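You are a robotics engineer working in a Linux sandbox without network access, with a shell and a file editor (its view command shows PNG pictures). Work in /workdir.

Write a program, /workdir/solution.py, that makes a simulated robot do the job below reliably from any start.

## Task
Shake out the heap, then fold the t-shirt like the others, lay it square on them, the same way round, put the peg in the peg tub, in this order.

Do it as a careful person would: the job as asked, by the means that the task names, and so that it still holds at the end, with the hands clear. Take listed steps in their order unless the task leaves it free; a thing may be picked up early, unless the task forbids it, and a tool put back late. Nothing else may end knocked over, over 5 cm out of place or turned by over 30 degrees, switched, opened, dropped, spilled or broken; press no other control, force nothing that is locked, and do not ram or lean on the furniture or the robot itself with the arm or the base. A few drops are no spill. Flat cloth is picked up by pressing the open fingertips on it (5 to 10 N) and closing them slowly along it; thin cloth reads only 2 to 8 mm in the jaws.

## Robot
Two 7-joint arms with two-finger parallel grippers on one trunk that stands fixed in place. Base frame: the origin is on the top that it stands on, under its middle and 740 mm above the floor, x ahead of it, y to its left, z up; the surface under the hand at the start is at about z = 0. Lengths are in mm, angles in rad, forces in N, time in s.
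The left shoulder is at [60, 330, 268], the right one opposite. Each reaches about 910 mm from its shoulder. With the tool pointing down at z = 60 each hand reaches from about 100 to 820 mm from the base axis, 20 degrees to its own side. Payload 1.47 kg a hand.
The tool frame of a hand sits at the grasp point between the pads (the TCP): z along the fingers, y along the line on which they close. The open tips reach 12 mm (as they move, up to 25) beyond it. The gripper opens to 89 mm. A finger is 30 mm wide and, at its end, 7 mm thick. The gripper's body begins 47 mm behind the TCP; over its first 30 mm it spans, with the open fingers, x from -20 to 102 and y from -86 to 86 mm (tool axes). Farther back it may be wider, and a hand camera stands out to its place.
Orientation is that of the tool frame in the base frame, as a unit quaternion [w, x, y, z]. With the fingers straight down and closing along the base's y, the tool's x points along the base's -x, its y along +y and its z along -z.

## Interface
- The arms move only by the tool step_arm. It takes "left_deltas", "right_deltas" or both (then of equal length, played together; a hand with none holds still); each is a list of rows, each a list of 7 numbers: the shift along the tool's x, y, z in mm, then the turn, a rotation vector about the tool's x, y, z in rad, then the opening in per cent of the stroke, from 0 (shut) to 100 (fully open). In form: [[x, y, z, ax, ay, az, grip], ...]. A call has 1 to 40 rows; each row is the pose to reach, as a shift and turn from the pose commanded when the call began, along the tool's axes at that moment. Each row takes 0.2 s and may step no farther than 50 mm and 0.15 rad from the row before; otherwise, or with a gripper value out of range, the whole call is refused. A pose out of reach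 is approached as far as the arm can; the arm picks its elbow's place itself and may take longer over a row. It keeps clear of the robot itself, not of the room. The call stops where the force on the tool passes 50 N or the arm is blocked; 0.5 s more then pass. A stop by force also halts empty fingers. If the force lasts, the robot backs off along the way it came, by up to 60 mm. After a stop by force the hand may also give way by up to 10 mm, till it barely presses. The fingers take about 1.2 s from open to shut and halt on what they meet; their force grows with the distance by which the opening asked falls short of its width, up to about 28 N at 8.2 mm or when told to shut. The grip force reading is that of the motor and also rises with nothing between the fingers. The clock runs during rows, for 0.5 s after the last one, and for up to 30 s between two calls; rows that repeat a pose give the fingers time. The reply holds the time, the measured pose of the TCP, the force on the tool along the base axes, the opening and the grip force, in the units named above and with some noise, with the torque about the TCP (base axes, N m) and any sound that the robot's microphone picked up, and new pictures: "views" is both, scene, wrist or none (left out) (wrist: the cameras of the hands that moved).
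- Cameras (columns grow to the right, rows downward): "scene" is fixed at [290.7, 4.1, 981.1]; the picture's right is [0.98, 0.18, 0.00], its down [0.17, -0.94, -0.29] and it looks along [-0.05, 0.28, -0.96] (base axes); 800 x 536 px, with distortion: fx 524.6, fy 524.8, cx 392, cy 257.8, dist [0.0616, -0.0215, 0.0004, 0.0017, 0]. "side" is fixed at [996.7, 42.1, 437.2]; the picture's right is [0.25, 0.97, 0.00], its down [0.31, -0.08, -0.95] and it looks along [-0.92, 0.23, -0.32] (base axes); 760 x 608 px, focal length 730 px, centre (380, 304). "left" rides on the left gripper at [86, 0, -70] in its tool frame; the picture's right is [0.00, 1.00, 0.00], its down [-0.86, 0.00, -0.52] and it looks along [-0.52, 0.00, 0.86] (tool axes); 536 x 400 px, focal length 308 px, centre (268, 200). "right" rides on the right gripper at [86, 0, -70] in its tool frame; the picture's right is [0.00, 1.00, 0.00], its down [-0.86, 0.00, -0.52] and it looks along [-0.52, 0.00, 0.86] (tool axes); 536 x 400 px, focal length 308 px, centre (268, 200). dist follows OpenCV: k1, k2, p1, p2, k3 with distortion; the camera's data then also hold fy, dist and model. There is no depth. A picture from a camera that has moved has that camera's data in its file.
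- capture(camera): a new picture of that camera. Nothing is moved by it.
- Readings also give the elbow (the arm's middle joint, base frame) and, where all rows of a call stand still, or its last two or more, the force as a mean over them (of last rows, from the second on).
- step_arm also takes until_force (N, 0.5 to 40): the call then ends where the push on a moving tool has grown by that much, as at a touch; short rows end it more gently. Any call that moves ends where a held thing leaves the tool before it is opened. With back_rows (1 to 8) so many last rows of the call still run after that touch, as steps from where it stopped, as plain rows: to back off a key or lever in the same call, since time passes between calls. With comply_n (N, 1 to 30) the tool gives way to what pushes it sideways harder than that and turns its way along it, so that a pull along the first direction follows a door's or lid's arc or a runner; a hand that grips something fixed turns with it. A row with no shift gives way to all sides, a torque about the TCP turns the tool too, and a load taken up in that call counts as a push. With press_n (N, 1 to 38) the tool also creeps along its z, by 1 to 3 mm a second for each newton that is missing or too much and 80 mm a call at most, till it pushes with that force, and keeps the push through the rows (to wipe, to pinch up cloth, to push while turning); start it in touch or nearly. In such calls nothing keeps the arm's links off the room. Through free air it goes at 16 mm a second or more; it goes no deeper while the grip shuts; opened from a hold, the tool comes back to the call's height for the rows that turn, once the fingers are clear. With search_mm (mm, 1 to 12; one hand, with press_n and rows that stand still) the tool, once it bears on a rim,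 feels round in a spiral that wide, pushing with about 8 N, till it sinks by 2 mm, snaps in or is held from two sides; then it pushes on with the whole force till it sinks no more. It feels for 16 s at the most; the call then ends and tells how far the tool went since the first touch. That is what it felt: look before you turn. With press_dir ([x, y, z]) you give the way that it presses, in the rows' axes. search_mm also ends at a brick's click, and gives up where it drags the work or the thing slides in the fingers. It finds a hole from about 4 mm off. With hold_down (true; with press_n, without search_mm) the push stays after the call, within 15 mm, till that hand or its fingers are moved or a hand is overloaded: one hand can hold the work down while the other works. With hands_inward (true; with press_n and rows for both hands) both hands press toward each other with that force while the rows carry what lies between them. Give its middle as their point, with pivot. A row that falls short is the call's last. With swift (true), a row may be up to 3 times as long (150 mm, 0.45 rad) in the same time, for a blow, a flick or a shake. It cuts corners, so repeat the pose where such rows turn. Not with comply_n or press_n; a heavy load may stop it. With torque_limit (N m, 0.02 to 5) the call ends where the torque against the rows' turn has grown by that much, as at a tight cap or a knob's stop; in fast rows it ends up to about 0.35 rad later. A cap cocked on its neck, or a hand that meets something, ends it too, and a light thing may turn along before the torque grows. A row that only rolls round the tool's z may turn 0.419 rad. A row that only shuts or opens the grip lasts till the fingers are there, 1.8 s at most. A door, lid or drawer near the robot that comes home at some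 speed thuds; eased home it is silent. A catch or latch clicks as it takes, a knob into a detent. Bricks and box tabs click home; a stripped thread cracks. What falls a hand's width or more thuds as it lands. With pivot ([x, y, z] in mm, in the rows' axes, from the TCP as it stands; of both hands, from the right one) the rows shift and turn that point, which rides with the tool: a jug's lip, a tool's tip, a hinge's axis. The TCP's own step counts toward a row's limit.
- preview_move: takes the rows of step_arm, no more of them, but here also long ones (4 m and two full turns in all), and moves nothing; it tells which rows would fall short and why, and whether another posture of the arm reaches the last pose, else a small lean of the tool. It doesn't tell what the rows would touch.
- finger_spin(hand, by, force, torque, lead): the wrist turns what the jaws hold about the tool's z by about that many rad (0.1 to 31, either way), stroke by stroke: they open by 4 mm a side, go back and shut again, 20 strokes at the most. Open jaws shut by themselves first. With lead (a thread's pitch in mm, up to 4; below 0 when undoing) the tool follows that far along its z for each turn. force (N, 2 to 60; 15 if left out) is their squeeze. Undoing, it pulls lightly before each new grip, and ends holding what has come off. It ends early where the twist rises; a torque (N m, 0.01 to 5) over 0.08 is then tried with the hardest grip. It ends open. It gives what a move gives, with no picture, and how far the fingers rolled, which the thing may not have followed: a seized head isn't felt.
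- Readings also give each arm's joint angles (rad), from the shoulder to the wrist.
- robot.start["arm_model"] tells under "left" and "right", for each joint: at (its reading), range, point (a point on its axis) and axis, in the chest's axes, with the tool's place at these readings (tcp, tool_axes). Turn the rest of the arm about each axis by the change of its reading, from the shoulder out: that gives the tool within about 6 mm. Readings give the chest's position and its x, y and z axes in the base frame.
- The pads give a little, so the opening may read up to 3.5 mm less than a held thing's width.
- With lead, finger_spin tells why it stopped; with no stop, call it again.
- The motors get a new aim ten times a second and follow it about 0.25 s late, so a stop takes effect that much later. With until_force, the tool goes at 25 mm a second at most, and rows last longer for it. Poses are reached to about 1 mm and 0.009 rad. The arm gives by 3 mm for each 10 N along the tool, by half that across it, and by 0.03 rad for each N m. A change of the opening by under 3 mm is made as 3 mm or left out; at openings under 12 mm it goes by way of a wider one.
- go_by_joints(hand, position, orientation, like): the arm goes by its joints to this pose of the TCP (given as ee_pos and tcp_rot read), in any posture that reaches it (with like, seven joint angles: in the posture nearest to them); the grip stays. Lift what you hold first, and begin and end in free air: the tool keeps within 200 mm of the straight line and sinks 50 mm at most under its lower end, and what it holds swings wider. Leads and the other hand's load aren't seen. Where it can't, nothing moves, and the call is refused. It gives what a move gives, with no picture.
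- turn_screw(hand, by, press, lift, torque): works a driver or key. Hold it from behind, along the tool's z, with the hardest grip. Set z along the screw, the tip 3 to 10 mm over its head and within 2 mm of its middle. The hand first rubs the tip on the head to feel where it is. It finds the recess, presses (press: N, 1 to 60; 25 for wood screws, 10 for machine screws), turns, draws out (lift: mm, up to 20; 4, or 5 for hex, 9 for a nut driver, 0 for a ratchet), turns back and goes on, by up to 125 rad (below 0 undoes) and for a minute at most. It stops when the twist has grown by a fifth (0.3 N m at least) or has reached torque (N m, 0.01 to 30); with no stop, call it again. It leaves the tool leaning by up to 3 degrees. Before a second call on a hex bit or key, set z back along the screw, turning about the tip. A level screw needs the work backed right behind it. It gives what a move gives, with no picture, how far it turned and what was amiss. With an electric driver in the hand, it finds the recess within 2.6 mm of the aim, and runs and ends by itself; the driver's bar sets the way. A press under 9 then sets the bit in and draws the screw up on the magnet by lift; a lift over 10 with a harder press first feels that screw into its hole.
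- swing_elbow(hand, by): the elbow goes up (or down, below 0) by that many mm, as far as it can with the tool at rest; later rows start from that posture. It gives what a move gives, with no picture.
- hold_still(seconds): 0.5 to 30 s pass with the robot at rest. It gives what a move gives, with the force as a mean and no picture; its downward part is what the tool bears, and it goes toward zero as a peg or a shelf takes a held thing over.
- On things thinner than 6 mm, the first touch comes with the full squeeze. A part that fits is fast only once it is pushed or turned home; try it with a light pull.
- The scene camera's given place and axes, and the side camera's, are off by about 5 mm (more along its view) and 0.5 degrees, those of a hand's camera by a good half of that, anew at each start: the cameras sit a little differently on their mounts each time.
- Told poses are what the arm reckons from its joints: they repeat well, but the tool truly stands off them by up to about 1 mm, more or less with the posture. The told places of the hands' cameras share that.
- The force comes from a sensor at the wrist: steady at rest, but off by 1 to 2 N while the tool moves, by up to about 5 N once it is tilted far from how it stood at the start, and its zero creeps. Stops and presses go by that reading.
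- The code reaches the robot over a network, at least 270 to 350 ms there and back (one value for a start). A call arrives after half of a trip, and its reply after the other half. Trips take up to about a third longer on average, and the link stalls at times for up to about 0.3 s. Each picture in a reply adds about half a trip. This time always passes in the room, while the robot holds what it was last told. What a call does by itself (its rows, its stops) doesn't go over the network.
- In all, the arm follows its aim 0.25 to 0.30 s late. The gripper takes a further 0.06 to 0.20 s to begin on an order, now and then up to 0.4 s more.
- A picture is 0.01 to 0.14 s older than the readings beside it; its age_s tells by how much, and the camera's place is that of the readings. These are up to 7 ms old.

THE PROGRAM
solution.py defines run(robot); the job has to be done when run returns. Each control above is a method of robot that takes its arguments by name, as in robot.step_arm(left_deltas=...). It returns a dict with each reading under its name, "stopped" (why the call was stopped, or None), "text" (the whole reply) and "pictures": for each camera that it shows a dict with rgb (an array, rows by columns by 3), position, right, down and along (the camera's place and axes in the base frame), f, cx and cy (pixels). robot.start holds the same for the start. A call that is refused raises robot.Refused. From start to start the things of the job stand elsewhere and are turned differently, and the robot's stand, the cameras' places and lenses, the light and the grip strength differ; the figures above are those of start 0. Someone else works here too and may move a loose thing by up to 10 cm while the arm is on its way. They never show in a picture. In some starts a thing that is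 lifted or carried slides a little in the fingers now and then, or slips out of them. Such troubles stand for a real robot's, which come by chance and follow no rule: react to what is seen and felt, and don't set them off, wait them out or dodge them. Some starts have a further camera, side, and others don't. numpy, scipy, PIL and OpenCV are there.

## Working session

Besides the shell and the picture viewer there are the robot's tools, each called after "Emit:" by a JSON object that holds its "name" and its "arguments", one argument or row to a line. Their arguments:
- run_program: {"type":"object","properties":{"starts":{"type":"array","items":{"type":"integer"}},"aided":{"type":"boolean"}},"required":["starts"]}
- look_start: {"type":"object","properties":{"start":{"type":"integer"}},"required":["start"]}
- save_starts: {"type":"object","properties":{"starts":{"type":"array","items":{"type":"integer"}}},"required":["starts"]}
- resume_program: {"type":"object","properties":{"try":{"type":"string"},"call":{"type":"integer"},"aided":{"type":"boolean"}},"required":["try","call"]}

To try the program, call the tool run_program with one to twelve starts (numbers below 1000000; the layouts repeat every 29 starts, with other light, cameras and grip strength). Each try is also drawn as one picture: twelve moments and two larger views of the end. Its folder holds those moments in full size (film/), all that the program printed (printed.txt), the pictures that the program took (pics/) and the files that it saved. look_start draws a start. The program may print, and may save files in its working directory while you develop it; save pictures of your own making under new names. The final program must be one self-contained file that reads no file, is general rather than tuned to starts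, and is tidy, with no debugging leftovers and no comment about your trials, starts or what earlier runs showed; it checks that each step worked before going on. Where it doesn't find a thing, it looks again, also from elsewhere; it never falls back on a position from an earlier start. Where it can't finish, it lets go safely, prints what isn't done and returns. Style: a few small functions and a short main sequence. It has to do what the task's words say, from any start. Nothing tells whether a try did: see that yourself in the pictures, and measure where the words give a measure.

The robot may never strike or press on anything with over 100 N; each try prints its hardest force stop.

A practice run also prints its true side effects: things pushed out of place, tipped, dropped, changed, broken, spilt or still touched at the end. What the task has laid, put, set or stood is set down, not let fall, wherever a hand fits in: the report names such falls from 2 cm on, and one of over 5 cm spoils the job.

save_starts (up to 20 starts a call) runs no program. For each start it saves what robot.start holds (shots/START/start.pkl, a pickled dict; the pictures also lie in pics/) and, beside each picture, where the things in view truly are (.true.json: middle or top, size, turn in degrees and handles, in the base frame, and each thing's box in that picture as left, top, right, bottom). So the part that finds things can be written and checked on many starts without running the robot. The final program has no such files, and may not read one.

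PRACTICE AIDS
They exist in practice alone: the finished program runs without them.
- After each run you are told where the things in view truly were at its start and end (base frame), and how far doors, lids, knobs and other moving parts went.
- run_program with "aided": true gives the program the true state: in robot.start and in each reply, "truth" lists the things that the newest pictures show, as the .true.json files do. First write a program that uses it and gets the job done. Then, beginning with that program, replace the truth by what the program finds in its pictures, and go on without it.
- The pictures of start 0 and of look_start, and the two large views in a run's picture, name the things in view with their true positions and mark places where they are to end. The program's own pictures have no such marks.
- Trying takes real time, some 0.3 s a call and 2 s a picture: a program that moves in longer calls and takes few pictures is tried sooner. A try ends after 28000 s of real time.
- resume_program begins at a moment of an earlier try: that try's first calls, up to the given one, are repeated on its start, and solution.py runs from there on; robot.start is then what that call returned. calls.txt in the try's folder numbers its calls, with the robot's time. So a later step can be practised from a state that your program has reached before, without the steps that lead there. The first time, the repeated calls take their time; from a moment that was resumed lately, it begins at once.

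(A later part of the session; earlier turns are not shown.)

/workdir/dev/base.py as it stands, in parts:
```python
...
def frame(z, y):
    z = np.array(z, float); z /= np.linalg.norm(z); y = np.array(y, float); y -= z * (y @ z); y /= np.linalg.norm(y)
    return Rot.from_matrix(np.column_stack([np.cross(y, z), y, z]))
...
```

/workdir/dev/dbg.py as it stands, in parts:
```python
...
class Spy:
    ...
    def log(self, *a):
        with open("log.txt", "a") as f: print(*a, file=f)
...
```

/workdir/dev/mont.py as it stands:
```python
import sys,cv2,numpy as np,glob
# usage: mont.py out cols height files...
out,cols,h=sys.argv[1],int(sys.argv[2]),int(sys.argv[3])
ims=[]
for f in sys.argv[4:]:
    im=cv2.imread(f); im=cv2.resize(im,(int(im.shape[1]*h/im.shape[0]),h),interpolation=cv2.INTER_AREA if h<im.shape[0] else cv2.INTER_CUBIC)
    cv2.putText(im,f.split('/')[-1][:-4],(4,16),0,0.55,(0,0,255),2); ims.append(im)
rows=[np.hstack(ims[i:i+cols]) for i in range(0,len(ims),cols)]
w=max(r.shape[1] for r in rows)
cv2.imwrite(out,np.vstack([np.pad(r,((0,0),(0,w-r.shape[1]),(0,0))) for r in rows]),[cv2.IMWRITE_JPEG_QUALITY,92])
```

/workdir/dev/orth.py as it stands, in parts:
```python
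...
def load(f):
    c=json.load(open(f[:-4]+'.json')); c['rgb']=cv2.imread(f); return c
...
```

```bash
cd /workdir && python3 -c "
import json
for t in json.load(open('shots/0/pics/000_scene.true.json')) if isinstance(json.load(open('shots/0/pics/000_scene.true.json')),list) else json.load(open('shots/0/pics/000_scene.true.json')).values(): print(t)
"; python3 -c "
import pickle
s=pickle.load(open('/workdir/shots/0/start.pkl','rb'))
print(s.keys()); print(s['arm_model']); print({k:v for k,v in s['pictures']['scene'].items() if k!='rgb'})
"; cat runs/012_start0/log.txt | cut -c1-330 | head -50
```

```text
0.0
[{'name': 'yellow t-shirt', 'centre': [342.0, 98.0, 32.0], 'corners': [[420.0, 146.0, 2.0], [293.0, 202.0, 8.0], [243.0, 50.0, 5.0], [416.0, 39.0, 5.0]], 'top_z': 109.0, 'own_corners': [[287.0, 62.0, 2.0], [326.0, 77.0, 2.0], [421.0, 48.0, 4.0], [306.0, 190.0, 1.0]], 'lies_open': 0.25, 'neck': [422.0, 143.0, 9.0], 'box': [370, 310, 476, 408]}, {'name': 'peg', 'centre': [388.0, 448.0, 8.0], 'size': [19.0, 72.0, 16.0], 'yaw': -173.0, 'tilt': 0, 'foot_top_z': [0.0, 16.0], 'box': [473, 180, 484, 217]}, {'name': 'peg tub', 'top': [217.0, 509.0, 4.0], 'size': [104.0, 104.0], 'yaw': 90.0}, {'name': 'folded teal t-shirt', 'centre': [354.0, -163.0, 30.0], 'size': [163.0, 178.0, 20.0], 'yaw': 96.0, 'tilt': 0, 'foot_top_z': [20.0, 40.0], 'box': [361, 480, 425, 537]}, {'name': 'folded pink t-shirt', 'centre': [344.0, -171.0, 10.0], 'size': [163.0, 178.0, 20.0], 'yaw': 94.0, 'tilt': 0, 'foot_top_z': [-2.0, 22.0], 'box': [359, 482, 370, 537]}, {'name': 'peg tub', 'centre': [217.0, 509.0, 25.0], 'size': [110.0, 110.0, 50.0], 'yaw': 90.0, 'tilt': 0, 'foot_top_z': [0.0, 50.0], 'box': [368, 120, 430, 185]}]
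dict_keys(['stopped', 'text', 't', 'left_ee_pos', 'left_tcp_rot', 'left_force', 'left_ft_torque', 'left_width', 'left_grasp_force', 'left_joint angles', 'left_elbow', 'right_ee_pos', 'right_tcp_rot', 'right_force', 'right_ft_torque', 'right_width', 'right_grasp_force', 'right_joint angles', 'right_elbow', 'chest position', 'chest axes', 'pictures', 'arm_model'])
{'left': {'at': [-0.97145, -0.33493, 0.51225, 1.97013, 0.16354, 1.46939, 2.64121], 'range': [[-3.05433, 3.05433], [-2.02458, 2.05949], [-3.05433, 3.05433], [-0.05236, 3.15905], [-3.05433, 3.05433], [-1.65806, 3.10669], [-3.05433, 3.05433]], 'point': [[60.0, 330.0, 0.0], [60.0, 330.0, 0.0], [5.7, 250.5, 276.8], [51.3, 271.6, 291.8], [363.2, 427.8, 332.5], [363.2, 427.8, 332.5], [429.8, 464.1, 235.4]], 'axis': [[0.0, 0.0, -1.0], [-0.8257, 0.5641, 0.0], [0.1854, 0.2714, -0.9444], [-0.4586, 0.8739, 0.1611], [-0.8728, -0.477, 0.1032], [-0.4796, 0.8775, -0.0009], [0.0012, 0.0017, 1.0]], 'slides': [False, False, False, False, False, False, False], 'tcp': [429.6, 463.8, 85.6], 'tool_axes': [[-1.0, 0.0002, 0.0012], [0.0002, 1.0, -0.0017], [-0.0012, -0.0017, -1.0]]}, 'right': {'at': [0.55536, 0.04939, 0.29095, 1.66976, -0.01658, 1.42506, -2.29249], 'range': [[-3.05433, 3.05433], [-2.02458, 2.05949], [-3.05433, 3.05433], [-0.05236, 3.15905], [-3.05433, 3.05433], [-1.65806, 3.10669], [-3.05433, 3.05433]], 'point': [[60.0, -330.0, 0.0], [60.0, -330.0, 0.0], [72.3, -322.4, 292.7], [107.0, -283.1, 290.2], [339.4, -21.2, 317.0], [339.4, -21.2, 317.0], [389.8, 35.6, 219.9]], 'axis': [[0.0, 0.0, 1.0], [-0.5272, 0.8497, 0.0], [0.0419, 0.026, 0.9988], [-0.7486, 0.6629, 0.0142], [0.6544, 0.742, -0.1457], [-0.7502, 0.6612, -0.0023], [0.0014, -0.0018, -1.0]], 'slides': [False, False, False, False, False, False, False], 'tcp': [390.0, 35.4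, 70.1], 'tool_axes': [[-1.0, 0.0007, -0.0014], [0.0007, 1.0, -0.0018], [0.0014, -0.0018, -1.0]]}}
{'position': array([290.7,   4.1, 981.1]), 'right': array([0.984 , 0.1782, 0.    ]), 'down': array([ 0.1706, -0.9421, -0.2887]), 'along': array([-0.0514,  0.284 , -0.9574]), 'f': 524.6, 'cx': 392.0, 'cy': 257.8, 'fy': 524.8, 'dist': array([ 0.0616, -0.0215,  0.0004,  0.0017,  0.    ]), 'model': 'radial', 'age_s': 0.097}
1 go_by_joints 5.1 wall 4 l[207, 430, 375] F[0.0, -0.2, 0.1] w88.9 q[-1.2, -1.3, -0.1, 2.6, 0.4, 1.7, -1.1] ez385 r[390, 35, 338] F[0.0, -0.1, 0.0] w88.9 q[0.6, 0.0, 0.3, 1.7, -0.0, 1.4, -2.3] ez558  [[287, 62, 2], [326, 77, 2], [421, 48, 4], [306, 190, 1]] open 0.25 top 109.0
2 go_by_joints 10.0 wall 7 l[207, 430, 375] F[-0.1, -0.1, 0.2] w88.9 q[-1.2, -1.3, -0.1, 2.6, 0.4, 1.7, -1.1] ez385 r[226, -200, 375] F[0.2, 0.7, -0.7] w88.9 q[1.2, -1.2, 0.0, 2.6, -0.5, 1.6, 1.1] ez420  [[287, 62, 2], [326, 77, 2], [421, 48, 4], [306, 190, 1]] open 0.25 top 109.0
3 step_arm 11.7 wall 12 l[206, 430, 376] F[-0.3, 0.1, -0.1] w88.9 q[-1.1, -0.9, -0.2, 2.4, 0.5, 1.9, -1.1] ez490 r[227, -200, 376] F[-0.1, 1.8, 0.0] w88.9 q[1.1, -0.9, 0.1, 2.4, -0.5, 1.8, 1.1] ez497  [[287, 62, 2], [326, 77, 2], [421, 48, 4], [306, 190, 1]] open 0.25 top 109.0
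4 step_arm 14.8 wall 14 l[206, 430, 376] F[-0.3, 0.4, 0.2] w88.9 q[-1.1, -0.9, -0.2, 2.4, 0.5, 1.9, -1.1] ez490 r[238, 98, 226] F[0.0, 1.0, -0.1] w88.9 q[1.0, -0.1, 0.4, 2.2, -0.6, 1.0, 1.7] ez564  [[287, 62, 2], [326, 77, 2], [421, 48, 4], [306, 190, 1]] open 0.25 top 109.0
LOOK 4 {'name': 'yellow t-shirt', 'centre': [342.0, 98.0, 32.0], 'corners': [[420.0, 146.0, 2.0], [293.0, 202.0, 8.0], [243.0, 50.0, 5.0], [416.0, 39.0, 5.0]], 'top_z': 109.0, 'own_corners': [[287.0, 62.0, 2.0], [326.0, 77.0, 2.0], [421.0, 48.0, 4.0], [306.0, 190.0, 1.0]], 'lies_open': 0.25, 'neck': [422.0, 143.0, 9.0]}
5 step_arm 16.9 wall 16 l[206, 430, 376] F[-0.2, 0.3, 0.2] w88.9 q[-1.1, -0.9, -0.2, 2.4, 0.5, 1.9, -1.1] ez489 r[208, 98, 376] F[0.2, 0.8, -0.5] w88.9 q[1.1, -0.2, 0.4, 1.9, -0.5, 1.4, 1.5] ez565  [[287, 62, 2], [326, 77, 2], [421, 48, 4], [306, 190, 1]] open 0.25 top 109.0
LOOK 5 {'name': 'yellow t-shirt', 'centre': [342.0, 98.0, 32.0], 'corners': [[420.0, 146.0, 2.0], [293.0, 202.0, 8.0], [243.0, 50.0, 5.0], [416.0, 39.0, 5.0]], 'top_z': 109.0, 'own_corners': [[287.0, 62.0, 2.0], [326.0, 77.0, 2.0], [421.0, 48.0, 4.0], [306.0, 190.0, 1.0]], 'lies_open': 0.25, 'neck': [422.0, 143.0, 9.0]}
6 go_by_joints 18.6 wall 18 l[207, 430, 376] F[-0.1, 0.1, -0.1] w88.9 q[-1.1, -0.9, -0.2, 2.4, 0.5, 1.9, -1.1] ez489 r[410, 56, 250] F[-0.5, -0.1, 0.1] w88.9 q[0.8, 0.2, 0.0, 1.8, 0.0, 1.2, 1.7] ez549  [[287, 62, 2], [326, 77, 2], [421, 48, 4], [306, 190, 1]] open 0.25 top 109.0
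7 step_arm 25.2 wall 27 l[311, 177, 31] F[-0.2, -0.4, 0.6] w35.5 q[-0.7, -0.5, 1.5, 2.8, 1.0, 0.7, 2.1] ez523 r[409, 55, 31] F[0.0, 0.2, 0.6] w35.5 q[0.8, 0.5, 0.0, 2.0, -0.0, 0.6, 1.7] ez507  [[287, 62, 2], [327, 77, 2], [423, 48, 2], [306, 190, 1]] open 0.25 top 106.0
8 step_arm 33.2 wall 80 l[313, 176, 28] F[-1.4, -0.4, 6.9] w5.1 q[-0.8, -0.5, 1.5, 2.8, 1.0, 0.6, 2.1] ez525 r[410, 56, 28] F[-1.0, -1.1, 7.2] w6.6 q[0.8, 0.5, 0.0, 2.0, -0.0, 0.6, 1.7] ez505  [[287, 62, 2], [327, 77, 2], [419, 44, 1], [306, 188, 2]] open 0.23 top 104.0
9 step_arm 36.3 wall 103 l[338, 247, 388] F[-0.2, -0.1, -0.3] w4.7 q[-0.4, -0.7, 0.4, 2.1, 0.3, 1.7, 1.5] ez522 r[338, -32, 386] F[0.5, -0.2, -0.5] w6.2 q[0.8, -0.2, 0.0, 1.8, 0.0, 1.5, 2.4] ez565  [[341, 199, 119], [346, -33, 154], [337, -48, 360], [339, 260, 362]] open 0.28 top 378.0
10 step_arm 39.8 wall 122 l[340, 299, 390] F[-0.1, -1.4, 0.1] w3.5 q[-0.4, -0.7, 0.3, 2.1, 0.2, 1.7, 1.4] ez526 r[339, -83, 390] F[0.3, 1.9, -0.2] w6.2 q[0.8, -0.3, -0.0, 1.9, -0.0, 1.6, 2.3] ez562 ["stopped in row 13 (right hand): the force on the tool changed by as much as was asked; the commanded pose now lies on the row's li
11 step_arm 40.9 wall 129 l[340, 288, 390] F[-0.3, -0.6, 0.0] w3.5 q[-0.4, -0.7, 0.4, 2.1, 0.2, 1.7, 1.4] ez525 r[340, -72, 389] F[0.2, 0.1, -0.6] w6.2 q[0.8, -0.3, -0.0, 1.9, -0.0, 1.6, 2.3] ez563  [[337, 199, 136], [330, -32, 158], [339, -88, 362], [341, 299, 362]] open 0.16 top 378.0
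12 step_arm 44.1 wall 148 l[340, 288, 390] F[-0.4, -0.5, 0.0] w3.5 q[-0.4, -0.7, 0.3, 2.1, 0.2, 1.7, 1.4] ez527 r[340, -72, 390] F[0.3, 0.1, -0.4] w6.2 q[0.7, -0.3, 0.0, 1.9, 0.0, 1.6, 2.3] ez563  [[344, 199, 135], [345, -34, 159], [340, -88, 364], [341, 298, 362]] open 0.15 top 379.0
13 step_arm 45.6 wall 155 l[340, 296, 390] F[-0.4, -1.1, -0.2] w3.5 q[-0.4, -0.7, 0.3, 2.1, 0.2, 1.7, 1.4] ez526 r[340, -79, 390] F[0.1, 0.9, -0.1] w6.2 q[0.7, -0.3, 0.0, 1.9, 0.0, 1.6, 2.3] ez563  [[337, 200, 143], [336, -31, 163], [339, -94, 363], [341, 306, 362]] open 0.14 top 382.0
15 step_arm 50.5 wall 186 l[489, 266, 40] F[-0.3, 0.0, 0.4] w3.5 q[-0.5, 0.3, 0.6, 2.4, -0.3, 0.6, 1.9] ez538 r[490, -54, 39] F[-0.1, -0.3, 0.3] w6.2 q[0.6, 0.4, -0.1, 2.1, 0.0, 0.6, 2.1] ez514  [[248, 208, 9], [277, -30, 8], [488, -69, 13], [489, 276, 12]] open 0.66 top 36.0
16 step_arm 53.1 wall 198 l[488, 266, 150] F[-0.1, -0.3, 0.1] w26.5 q[-0.6, -0.0, 0.7, 2.3, 0.0, 0.9, 1.7] ez562 r[489, -53, 149] F[0.2, -0.1, 0.0] w26.5 q[0.6, 0.2, -0.1, 2.0, 0.0, 0.9, 2.1] ez543  [[248, 208, 9], [277, -30, 8], [494, -74, 4], [492, 283, 5]] open 0.69 top 35.0
17 step_arm 56.8 wall 203 l[329, 470, 320] F[-0.1, 0.2, 0.0] w88.9 q[-0.5, -0.6, 0.0, 2.3, 0.0, 1.4, -0.1] ez539 r[217, 109, 376] F[0.3, 1.0, -0.2] w88.5 q[1.0, -0.1, 0.4, 1.9, -0.5, 1.4, 1.5] ez565  [[248, 208, 9], [277, -30, 8], [494, -74, 4], [492, 283, 5]] open 0.69 top 35.0
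18 go_by_joints 59.0 wall 206 l[329, 470, 320] F[0.0, -0.1, 0.3] w88.9 q[-0.5, -0.6, 0.0, 2.3, 0.0, 1.4, -0.1] ez539 r[288, -22, 250] F[0.3, -0.3, 0.7] w88.5 q[0.6, -0.3, 0.3, 2.3, 0.1, 1.2, 2.3] ez562  [[248, 208, 9], [277, -30, 8], [494, -74, 4], [492, 283, 5]] open 0.69 top 35.0
19 step_arm 63.3 wall 212 l[261, 202, 30] F[-0.1, -0.4, 0.1] w35.1 q[0.0, -0.4, 0.7, 3.0, 0.6, 0.5, 1.9] ez555 r[289, -21, 31] F[0.3, 0.1, 0.1] w35.9 q[0.6, 0.1, 0.4, 2.6, -0.1, 0.5, 2.5] ez552  [[248, 210, 6], [276, -32, 3], [494, -74, 4], [492, 283, 5]] open 0.69 top 35.0
20 step_arm 71.1 wall 251 l[263, 202, 27] F[-0.5, -0.9, 5.5] w3.5 q[0.0, -0.3, 0.7, 3.0, 0.6, 0.4, 1.9] ez557 r[290, -20, 27] F[0.7, -0.4, 6.6] w4.3 q[0.6, 0.2, 0.4, 2.6, -0.1, 0.4, 2.5] ez550  [[262, 212, 4], [289, -25, 11], [489, -78, 2], [486, 285, 4]] open 0.68 top 34.0
21 step_arm 74.4 wall 269 l[339, 215, 453] F[-0.2, -0.2, -0.3] w3.5 q[-0.1, -0.5, 0.3, 1.8, 0.2, 1.8, 1.8] ez546 r[343, 1, 450] F[0.2, 0.0, -0.4] w3.9 q[0.5, -0.1, 0.4, 1.4, 0.0, 1.8, 2.4] ez563  [[339, 226, 430], [341, -4, 435], [320, -44, 172], [315, 233, 172]] open 0.18 top 446.0
22 step_arm 76.5 wall 278 l[340, 233, 454] F[-0.3, -2.7, 0.1] w3.5 q[-0.1, -0.5, 0.3, 1.9, 0.2, 1.8, 1.7] ez545 r[340, -16, 455] F[0.0, 2.2, -0.6] w3.9 q[0.5, -0.1, 0.4, 1.5, 0.0, 1.7, 2.4] ez565 ["stopped in row 6 (left hand): the force on the tool changed by as much as was asked; the commanded pose now lies on the row's line, 
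23 step_arm 78.0 wall 284 l[340, 229, 455] F[0.0, -1.0, -0.1] w3.5 q[-0.1, -0.5, 0.3, 1.8, 0.1, 1.8, 1.7] ez546 r[341, -13, 454] F[0.3, 0.8, -0.1] w3.9 q[0.5, -0.1, 0.4, 1.5, 0.0, 1.8, 2.4] ez565  [[340, 240, 432], [340, -18, 439], [323, -53, 175], [318, 247, 175]] open 0.15 top 450.0
25 step_arm 83.7 wall 309 l[488, 229, 40] F[-0.1, -0.8, 0.2] w3.5 q[-0.3, 0.3, 0.5, 2.3, -0.3, 0.6, 2.0] ez537 r[492, -14, 42] F[0.2, 1.0, 0.5] w3.9 q[0.4, 0.5, 0.3, 2.0, -0.2, 0.7, 2.4] ez501  [[488, 239, 17], [491, -18, 26], [310, -73, 1], [262, 288, 4]] open 0.85 top 37.0
26 step_arm 86.6 wall 321 l[487, 229, 150] F[0.0, -0.2, -0.1] w26.5 q[-0.3, 0.0, 0.5, 2.3, -0.0, 0.9, 1.8] ez561 r[491, -15, 151] F[0.3, 0.0, -0.1] w26.1 q[0.3, 0.3, 0.3, 1.9, -0.1, 1.0, 2.3] ez533  [[519, 218, 23], [519, -20, 11], [310, -73, 1], [263, 289, 6]] open 0.93 top 25.0
27 step_arm 90.2 wall 325 l[330, 470, 320] F[-0.4, -0.4, 0.2] w88.9 q[-0.3, -0.6, -0.1, 2.3, -0.1, 1.4, -0.0] ez539 r[216, 110, 375] F[0.5, 1.1, -0.5] w88.5 q[0.7, -0.2, 0.7, 1.9, -0.4, 1.3, 1.5] ez563  [[519, 218, 23], [519, -20, 11], [310, -73, 1], [263, 289, 6]] open 0.93 top 25.0
```

```bash
cd /workdir && python3 dev/mont.py v/a.jpg 4 330 runs/012_start0/pics/{004_scene,004_left,004_right,005_right,006_right,024_right,038_right,000_side}.png runs/012_start6/pics/{005_right,006_right,024_right,038_right}.png
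```

```text
(no output)
```

View /workdir/v/a.jpg

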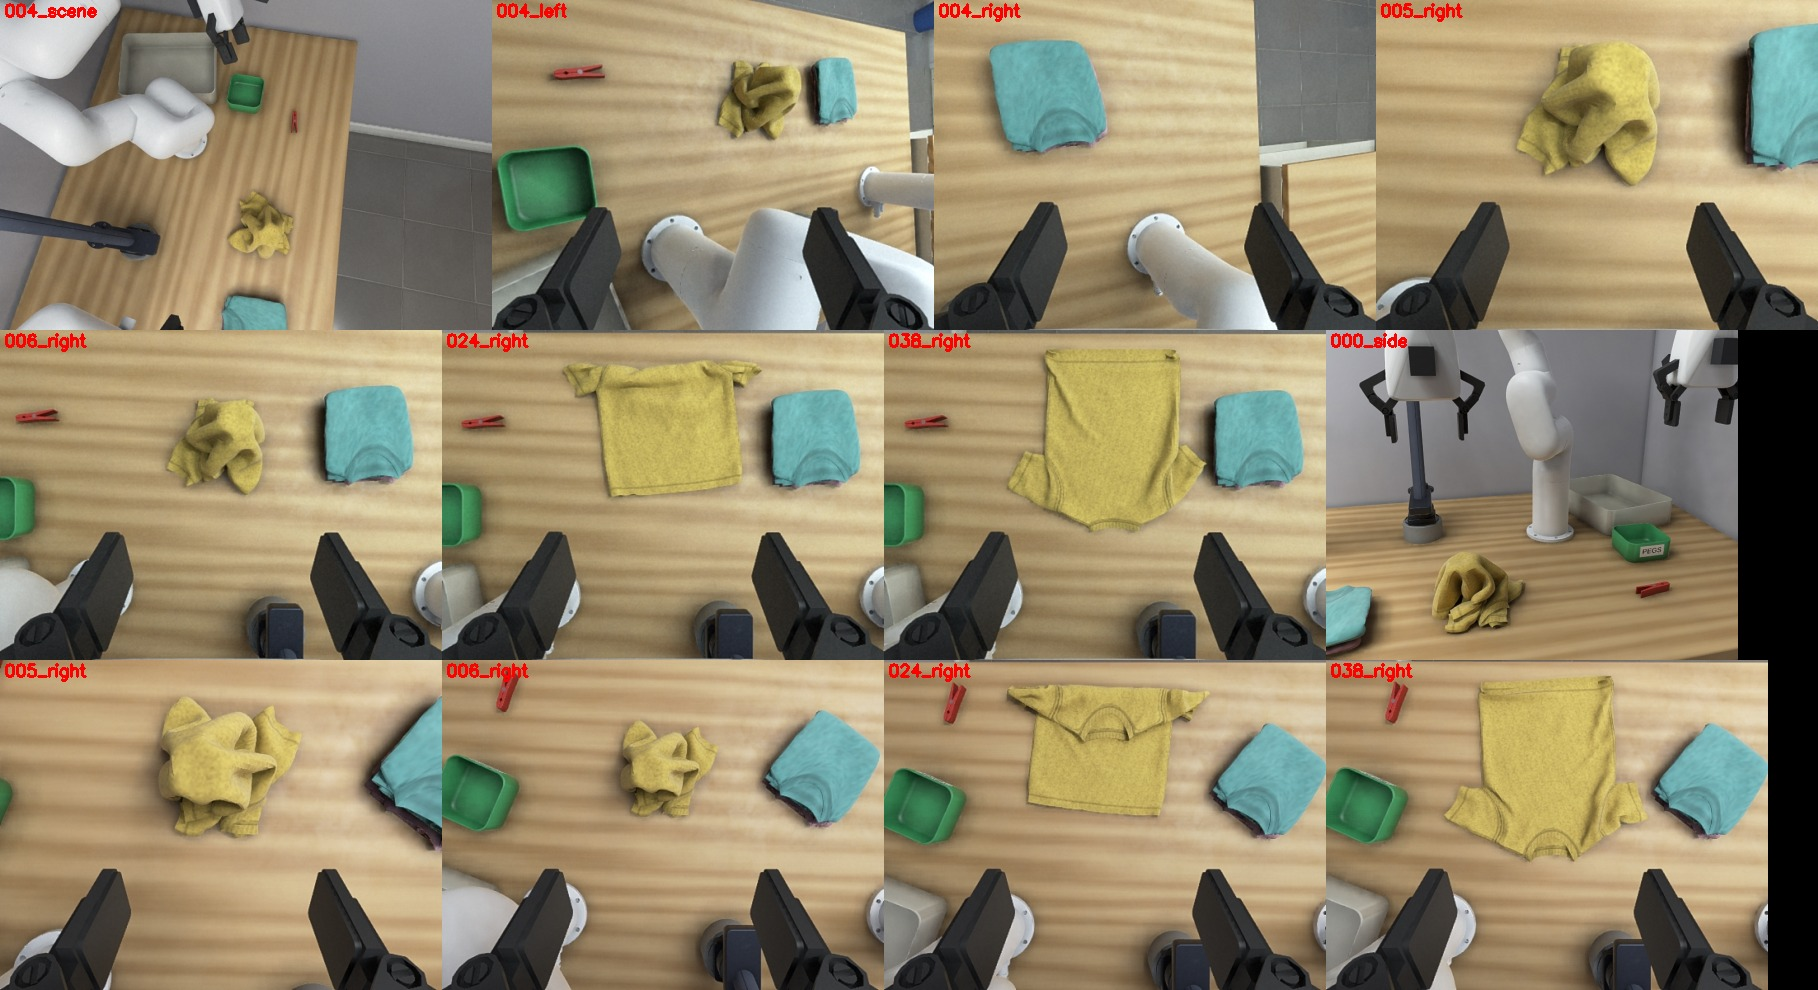

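```bash
cd /workdir && ls runs/010_start6 runs/011_start6; cat runs/010_start6/solution.py | tail -32; cat runs/011_start6/printed.txt | cut -c1-250; python3 dev/mont.py v/a.jpg 4 360 runs/010_start6/[ab]*.png runs/011_start6/[ab]*.png
```

```text
runs/010_start6:
a0.png
a1.png
a2.png
a3.png
b0.png
b1.png
b2.png
b3.png
calls.txt
film
film.png
pics
printed.txt
solution.py

runs/011_start6:
a0.png
a1.png
a2.png
a3.png
a4.png
a5.png
b1.png
b2.png
calls.txt
film
film.png
pics
printed.txt
solution.py
    A.go(**{h: [([*xy, 90], R, opening), ([*xy, 40],)] for h, (xy, R) in pts.items()})
    A.go(**{h: ([*xy, 29],) for h, (xy, R) in pts.items()}, step=6)
    A.play({h: [(A.pos(h), A.rot(h), g) for g in [opening] * 4 + list(np.linspace(opening, 0, 8)) + [0] * 2] for h in pts}, press_n=force); brief(A, "pinched")
def look(A, name, xy=(330, 100), h="right", z=380):
    A.go(**{h: ([*xy, z], down(-np.pi + .01, -.54), 100)}, views="wrist", hold=1); brief(A, "look")
    cv2.imwrite(name + ".png", A.last["pictures"][h]["rgb"][:, :, ::-1])
def arc(A, moves, height, n=10, end=8):
    """moves: hand -> (xy, lean vector)"""
    paths = {}
    for h, (xy, lean) in moves.items():
        p0, r0 = A.pos(h), A.rot(h); paths[h] = []
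        for k in range(1, n + 1):
            a = np.pi * k / n; s = (1 - np.cos(a)) / 2
            R = Rot.from_rotvec(np.array(lean) * k / n) * r0
            tip = np.array([*(p0[:2] + (np.array(xy) - p0[:2]) * s), 2 + height * np.sin(a) + end * s])
            paths[h].append((tip - R.apply([0, 0, 25]), R, 0))
    A.play(paths)
def fold1(A, p, q, height, lean, name):
    pinch2(A, dict(right=(p, down(-np.pi))), opening=36)
    arc(A, dict(right=(q, lean)), height); brief(A, "over"); snap(A, name)
    A.go(right=(None, None, 25))
    A.go(right=(A.pos("right") - A.rot("right").apply([0, 0, 70]),))
def run(robot):
    A = Arms(robot)
    fold1(A, (300, 250), (300, 92), 60, [0, 0, 0], "a0")
    look(A, "b0", z=300, xy=(300, 92))
    fold1(A, (510, 208), (510, 134), 22, [0, 0, 0], "a1")
    look(A, "b1", z=300, xy=(300, 92))
    fold1(A, (510, -24), (510, 50), 22, [-0.6, 0, 0], "a2")
    look(A, "b2", z=300, xy=(300, 92))
    fold1(A, (295, -55), (295, 81), 55, [-0.6, 0, 0], "a3")
    look(A, "b3", z=300, xy=(300, 92))
pinched t 261.2 wall 436 l:[381, 430, 300] F[0.0, -0.3, 0.8] w26.9 r:[512, 81, 27] F[-1.2, 0.2, 7.0] w6.5 
      [[511, 60, 18], [533, 115, 7], [298, 117, 24], [297, 65, 38]] [209.0, 114.0, 2.0] 0.51 38.0
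over t 265.3 wall 460 l:[381, 430, 300] F[0.0, -0.2, 0.7] w26.9 r:[199, 97, 42] F[0.4, 0.4, 0.9] w3.6 
      [[197, 56, 2], [194, 121, 2], [284, 119, 20], [285, 64, 29]] [209.0, 114.0, 2.0] 0.26 52.0
look t 272.3 wall 486 l:[381, 430, 300] F[0.0, -0.3, 0.6] w26.9 r:[301, 92, 300] F[0.3, 0.6, 0.8] w88.7 
      [[197, 56, 2], [194, 121, 1], [287, 118, 21], [289, 62, 28]] [210.0, 114.0, 2.0] 0.29 46.0
[[342.  18.  27.]
 [349. 171.  17.]
 [182. 169.   3.]
 [187.  20.   3.]]
pinched t 282.8 wall 537 l:[381, 430, 300] F[0.1, -0.4, 0.5] w26.9 r:[336, 97, 33] F[-1.5, 0.4, 6.7] w8.8 
      [[213, 56, 2], [210, 120, 2], [306, 119, 15], [304, 62, 14]] [224.0, 113.0, 2.0] 0.26 50.0
hang t 286.0 wall 561 l:[381, 430, 300] F[0.1, -0.2, 0.6] w26.9 r:[225, 93, 256] F[-0.1, 0.2, -0.6] w8.3 
      [[203, 22, 91], [196, 122, 86], [210, 118, 197], [212, 51, 202]] [243.0, 111.0, 90.0] 0.13 253.0
yaw -5.672320068981571
above t 293.7 wall 615 l:[381, 430, 300] F[0.1, -0.3, 0.6] w26.9 r:[259, -97, 259] F[0.0, 0.2, -0.4] w7.1 
      [[326, -103, 86], [240, -138, 83], [242, -121, 194], [301, -85, 198]] [236.0, -82.0, 94.0] 0.12 257.0
laid t 298.7 wall 657 l:[381, 430, 300] F[0.1, -0.3, 0.7] w26.9 r:[372, -258, 63] F[-2.5, 0.4, 4.4] w8.0 
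      [[364, -127, 53], [263, -162, 55], [307, -220, 47], [372, -185, 51]] [283.0, -144.0, 50.0] 0.24 89.0
look t 308.1 wall 693 l:[381, 430, 300] F[0.3, -0.3, 0.8] w26.9 r:[287, -179, 250] F[0.3, 0.5, 0.6] w88.7 
      [[362, -126, 50], [259, -161, 54], [306, -219, 47], [371, -185, 53]] [279.0, -142.0, 50.0] 0.26 90.0
```

View /workdir/v/a.jpg

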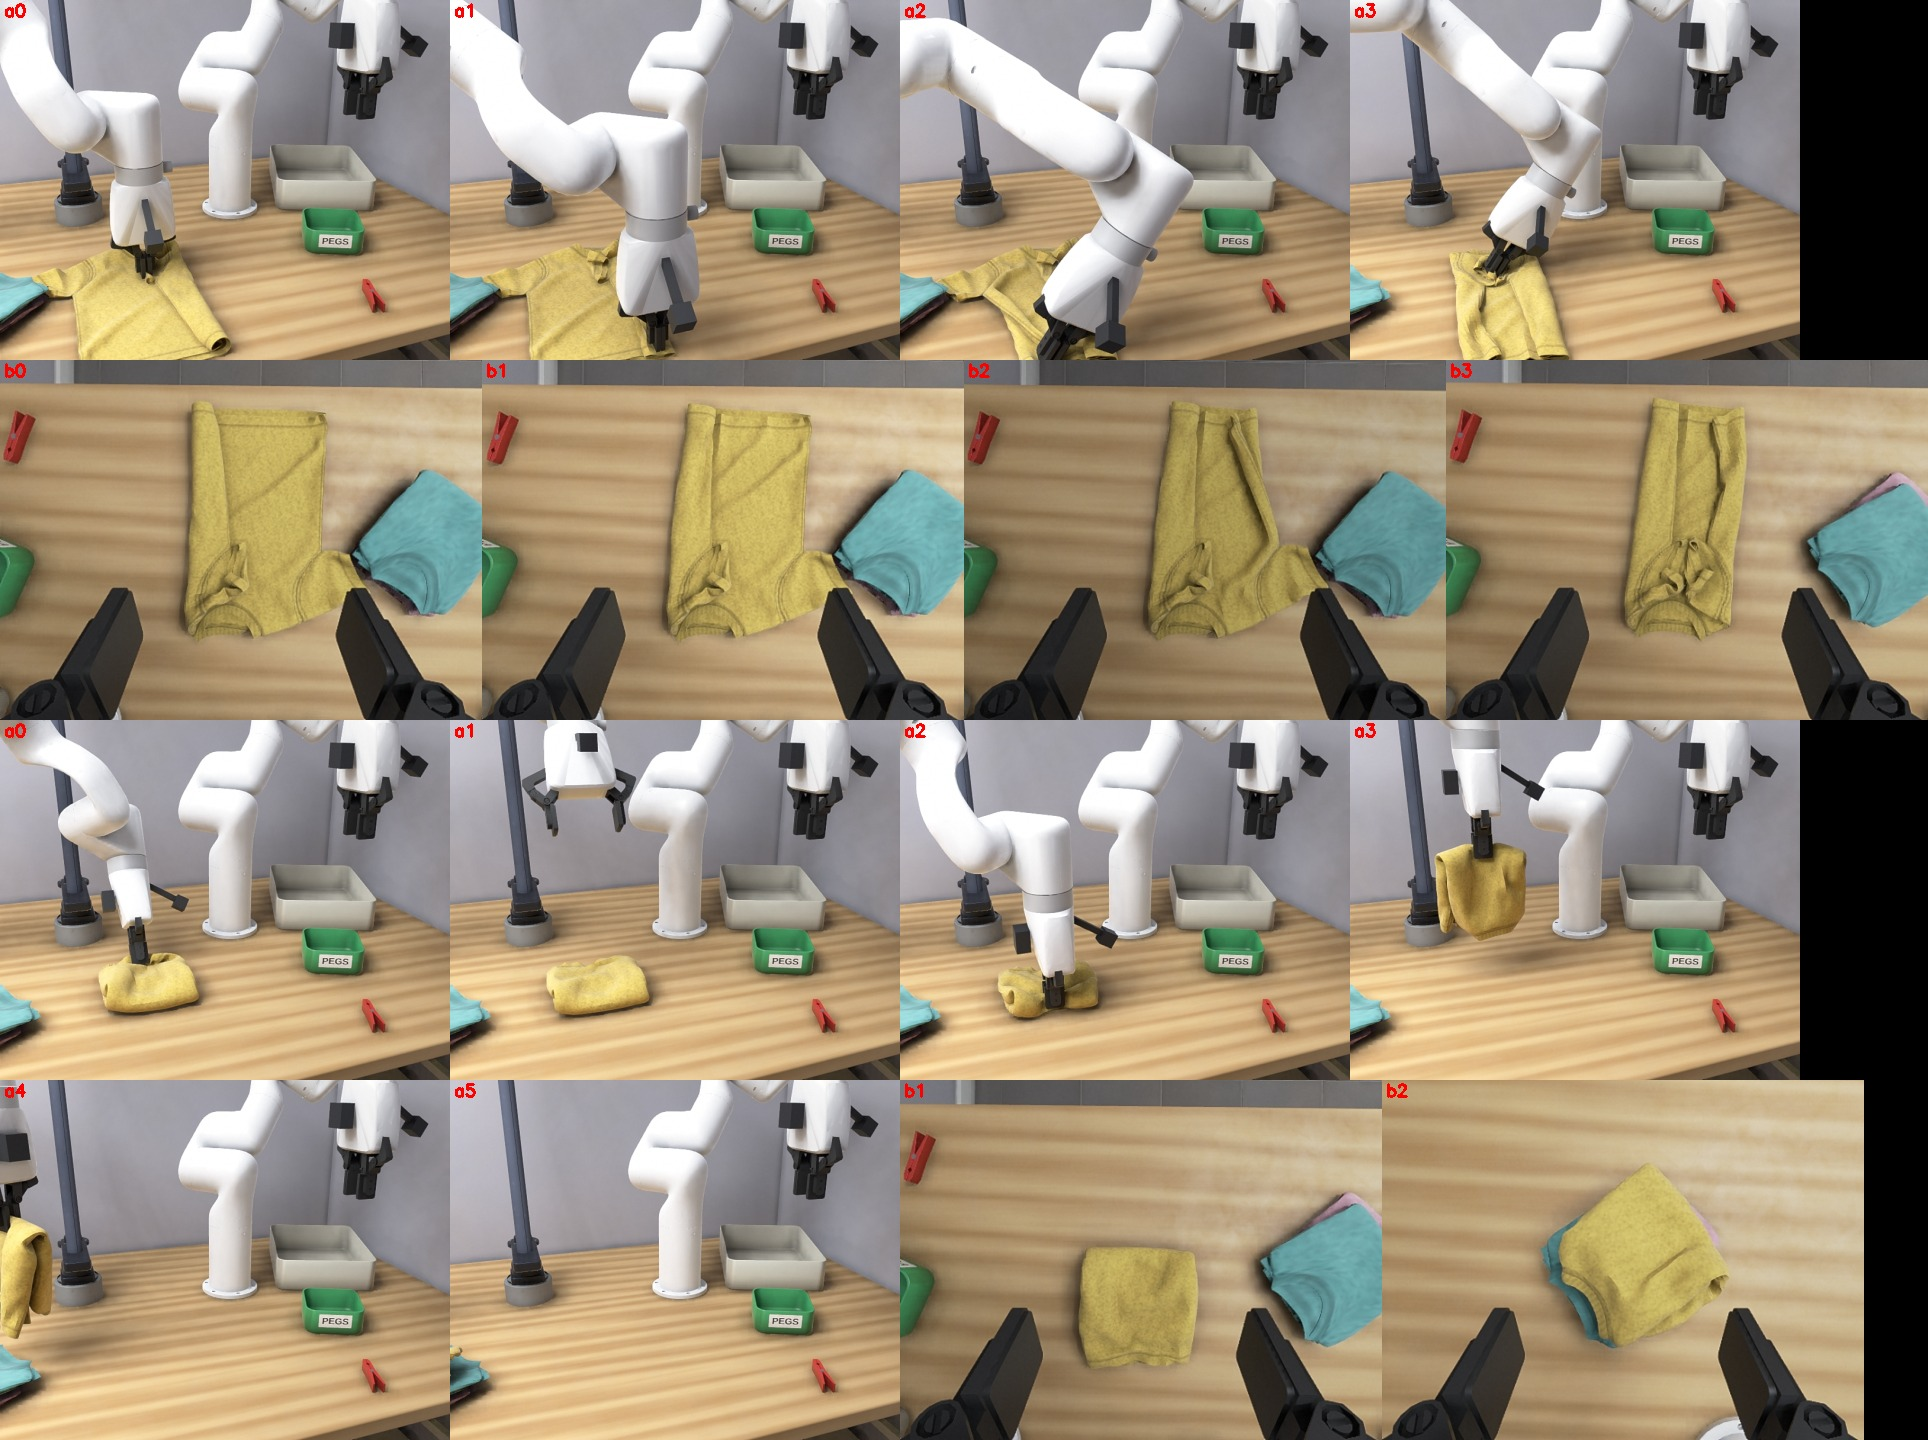

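```bash
cd /workdir
cat > src/motion.py <<'E'
import cv2
import numpy as np
from scipy import ndimage
from scipy.spatial.transform import Rotation

HANDS = ("left", "right")
SIDE = {"left": 1, "right": -1}
SHOULDER = {"left": np.array([60.0, 330.0]), "right": np.array([60.0, -330.0])}
TIP = 25.0                        # shut fingertips reach this far beyond the TCP
WRIST = 247.0                     # from the TCP back to the wrist's centre
CAMERA = np.array([86.0, 0.0, -70.0])
VIEW_LEAN = 0.33                  # at this lean, what is under the camera shows clear of the fingers
ROLL_RANGE = 2.8                  # usable wrist roll to either side of the arm's plane


class Trouble(Exception):
    """A step did not work out."""


# ---------------------------------------------------------------- geometry

def unit(angle):
    return np.array([np.cos(angle), np.sin(angle)])


def angle_of(v):
    return float(np.arctan2(v[1], v[0]))


def norm(v):
    return np.linalg.norm(v, axis=-1)


def wrap(angle, period=2 * np.pi):
    return (angle + period / 2) % period - period / 2


def pose(xy, z, heading, grip, lean=(0.0, 0.0)):
    """A hand's state: fingertips' place, direction of the tool's x, way the wrist tips, opening."""
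    return np.array([xy[0], xy[1], z, heading, lean[0], lean[1], grip], float)


def rotation(p):
    return Rotation.from_rotvec([-p[5], p[4], 0]) * Rotation.from_euler("xz", [np.pi, p[3]])


def changed(p, shift=(0, 0, 0), grip=None):
    q = p.copy()
    q[:3] += shift
    q[6] = p[6] if grip is None else grip
    return q


def wrist_offset(hand, p):
    """From the shoulder to the wrist, seen from above."""
    return p[:2] + (WRIST + TIP) * p[4:6] * np.sinc(norm(p[4:6]) / np.pi) - SHOULDER[hand]


def reach_range(z):
    """How near to and far from its shoulder a wrist may be; any nearer, the elbow swings out behind."""
    return 230 + 0.25 * np.clip(z - 25, 0, 250), 70 + np.sqrt(620 ** 2 - z ** 2)


def strain(hand, p):
    """Zero for a pose that the arm takes with ease, else about the millimetres that it is out."""
    out = wrist_offset(hand, p)
    near, far = reach_range(p[2])
    roll = abs(p[3] - angle_of(out))
    return max(near - norm(out), norm(out) - far, 0) + 200 * max(roll - ROLL_RANGE, 0)


def fitted(hand, p):
    """The pose with the lean and the roll that the arm needs to get there."""
    q, out = p.copy(), wrist_offset(hand, p)
    plane = angle_of(out)
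    q[4:6] += unit(plane) * (np.clip(norm(out), *reach_range(p[2])) - norm(out)) / WRIST
    q[3] = np.clip(q[3], plane - ROLL_RANGE, plane + ROLL_RANGE)
    return q


def view_pose(xy, height, heading, offset=(0.0, 0.0)):
    """The pose that puts the hand's camera at xy + offset and shows xy clear of the fingers."""
    u = unit(heading)
    p = pose((0, 0), 0, heading, 100, (np.arctan(u @ offset / height) - VIEW_LEAN) * u)
    p[:3] = np.append(xy + offset, height) + rotation(p).apply([0, 0, TIP] - CAMERA)
    return p


# ---------------------------------------------------------------- arms

class Arms:
    """Moves the hands along waypoints given in the base frame."""

    def __init__(self, robot):
        self.robot, self.reply = robot, robot.start
        self.grip = {h: 100.0 if self.width(h) > 12 else 0.0 for h in HANDS}

    def width(self, hand):
        return self.reply[hand + "_width"]

    def measured(self, hand):
        w, x, y, z = self.reply[hand + "_tcp_rot"]
        return np.array(self.reply[hand + "_ee_pos"], float), Rotation.from_quat([x, y, z, w])

    def now(self, hand):
        tcp, turn = self.measured(hand)
        up = -turn.apply([0, 0, 1])
        tip = tcp - TIP * up
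        p = pose(tip, tip[2], 0, self.grip[hand], unit(angle_of(up)) * np.arccos(np.clip(up[2], -1, 1)))
        heading = angle_of((Rotation.from_rotvec([p[5], -p[4], 0]) * turn).apply([1, 0, 0]))
        rough = angle_of(wrist_offset(hand, p)) + SIDE[hand] * self.reply[hand + "_joint angles"][6]
        p[3] = rough + wrap(heading - rough)
        return p

    def rows(self, hand, path):
        tcp, turn = self.measured(hand)
        back = turn.inv()
        return [[*back.apply(p[:3] - rotation(p).apply([0, 0, TIP]) - tcp).tolist(),
                 *(back * rotation(p)).as_rotvec().tolist(), float(p[6])] for p in path]

    def play(self, paths, **options):
        """Runs one pose a row; tells whether the hands got to the end."""
        for first in range(0, len(next(iter(paths.values()))), 40):
            part = {h: path[first:first + 40] for h, path in paths.items()}
            self.reply = self.robot.step_arm(**{h + "_deltas": self.rows(h, p) for h, p in part.items()},
                                             views="none", **options)
            self.grip.update({h: p[-1][6] for h, p in part.items()})
            if self.reply["stopped"] or "out of reach" in self.reply["text"]:
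                return False
        return True

    def move(self, ways, step=42.0, rest=0, **options):
        """Goes through each hand's waypoints, the hands in step with each other."""
        paths = {h: [self.now(h)] for h in ways}
        for goals in zip(*ways.values()):
            fine = np.array([[paths[h][-1]] + [fitted(h, p) for p in np.linspace(paths[h][-1], g, 21)[1:]]
                             for h, g in zip(ways, goals)])
            change = np.diff(fine, axis=1)
            cost = np.maximum(norm(change[..., :3]) / step, norm(change[..., 3:6]) / 0.13).max(axis=0)
            spent = np.append(0, np.cumsum(cost + 1e-6))
            marks = np.linspace(0, spent[-1], int(spent[-1]) + 2)[1:]
            for h, line, goal in zip(ways, fine, goals):
                paths[h] += [np.append([np.interp(m, spent, c) for c in line.T[:6]], goal[6]) for m in marks]
        return self.play({h: path[1:] + path[-1:] * rest for h, path in paths.items()}, **options)

    def parked(self, hand):
        return pose((410, SIDE[hand] * 380), 290, SIDE[hand] * np.pi / 2, 100)

    def best_view(self, hand, xy, height, offset=(0.0, 0.0)):
        """The easiest view of xy for this hand and its cost; slanted only where it has to be."""
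        def cost(p, slant):
            wrist = SHOULDER[hand] + wrist_offset(hand, p)
            walls = max(190 - wrist[0], 0) + max(abs(wrist[1]) - 450, 0)
            return strain(hand, p) + walls + 100 * slant + 10 * abs(p[3] - now[3])
        now = self.now(hand)
        options = [(view_pose(xy, height, a, offset - slant * height * unit(a)), slant)
                   for a in np.arange(-12, 13) * np.pi / 8 for slant in (0, 0.2, 0.4)]
        return min(((cost(p, slant), p) for p, slant in options), key=lambda o: o[0])

    def photo(self, camera):
        return self.robot.capture(camera=camera)["pictures"][camera]
E
cat > dev/e7.py <<'E'


def run(robot):
    A = Arms(Spy(robot))
    def shot(h, name):
        p = A.photo(h); import pickle
        pickle.dump(p, open(name + ".pkl", "wb"))
    def go(**w):
        ok = A.move({h: [p] for h, p in w.items()}, rest=2)
        if not ok: print("FAIL", A.robot.n, A.reply["stopped"], A.reply["text"][-200:])
    outer = {h: view_pose(np.array([400., SIDE[h] * 430]), 520, SIDE[h] * np.pi / 2) for h in HANDS}
    go(**outer); shot("left", "o_left"); shot("right", "o_right"); shot("scene", "o_scene")
    go(left=view_pose(np.array([380., 150]), 520, np.pi / 2), right=A.parked("right")); shot("left", "i_left")
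    go(left=A.parked("left")); go(right=view_pose(np.array([380., -150]), 520, -np.pi / 2)); shot("right", "i_right")
    T = {}
    for r in (robot.start, A.reply):
        for t in r["truth"]:
            if "centre" in t: T[t["name"]] = np.array(t["centre"][:2])
    def view(xy, height, name, offset=(0., 0.)):
        c = {h: A.best_view(h, xy, height, np.array(offset)) for h in HANDS}
        h = min(HANDS, key=lambda h: c[h][0] + (A.last != h) * 15)
        if A.last != h: go(**{A.last: A.parked(A.last)})
        A.last = h; A.robot.log(name, h, c[h][0], c[h][1].round(2).tolist())
        go(**{h: c[h][1]}); shot(h, name)
    A.last = "right"
    c = T["yellow t-shirt"]
    view(c, 400, "h0")
    for k in range(4): view(c, 400, f"h{k+1}", 140 * unit(k * np.pi / 2))
    for n, k in (("folded teal t-shirt", "pile"), ("peg", "peg"), ("peg tub", "tub")):
        if n in T: view(T[n], 340, k)
        else: print("no", n)
E
cat src/motion.py dev/dbg.py dev/e7.py > solution.py && python3 -c "
import pickle,numpy as np
for s in range(29):
    d=pickle.load(open(f'shots/{s}/start.pkl','rb')); print(s,d['left_ee_pos'],d['right_ee_pos'],d['left_joint angles'][6],d['right_joint angles'][6]) if s in (0,1,2,3,11,16) else 0
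"; python3 -c "import solution"
```

```text
0 [429.8, 463.8, 353.5] [390.1, 35.4, 338.1] 2.641 -2.292
1 [338.5, 360.2, 340.5] [388.2, 51.4, 354.8] 2.69 -2.276
2 [363.2, 513.2, 352.7] [390.9, 23.9, 367.0] 2.471 -2.32
3 [362.0, 528.9, 366.9] [490.3, 14.4, 290.7] 2.436 -2.423
11 [364.4, 143.2, 309.7] [359.7, -154.3, 354.5] -2.393 -2.416
16 [383.4, 80.1, 363.8] [321.0, -224.6, 369.1] -2.477 -2.655
```

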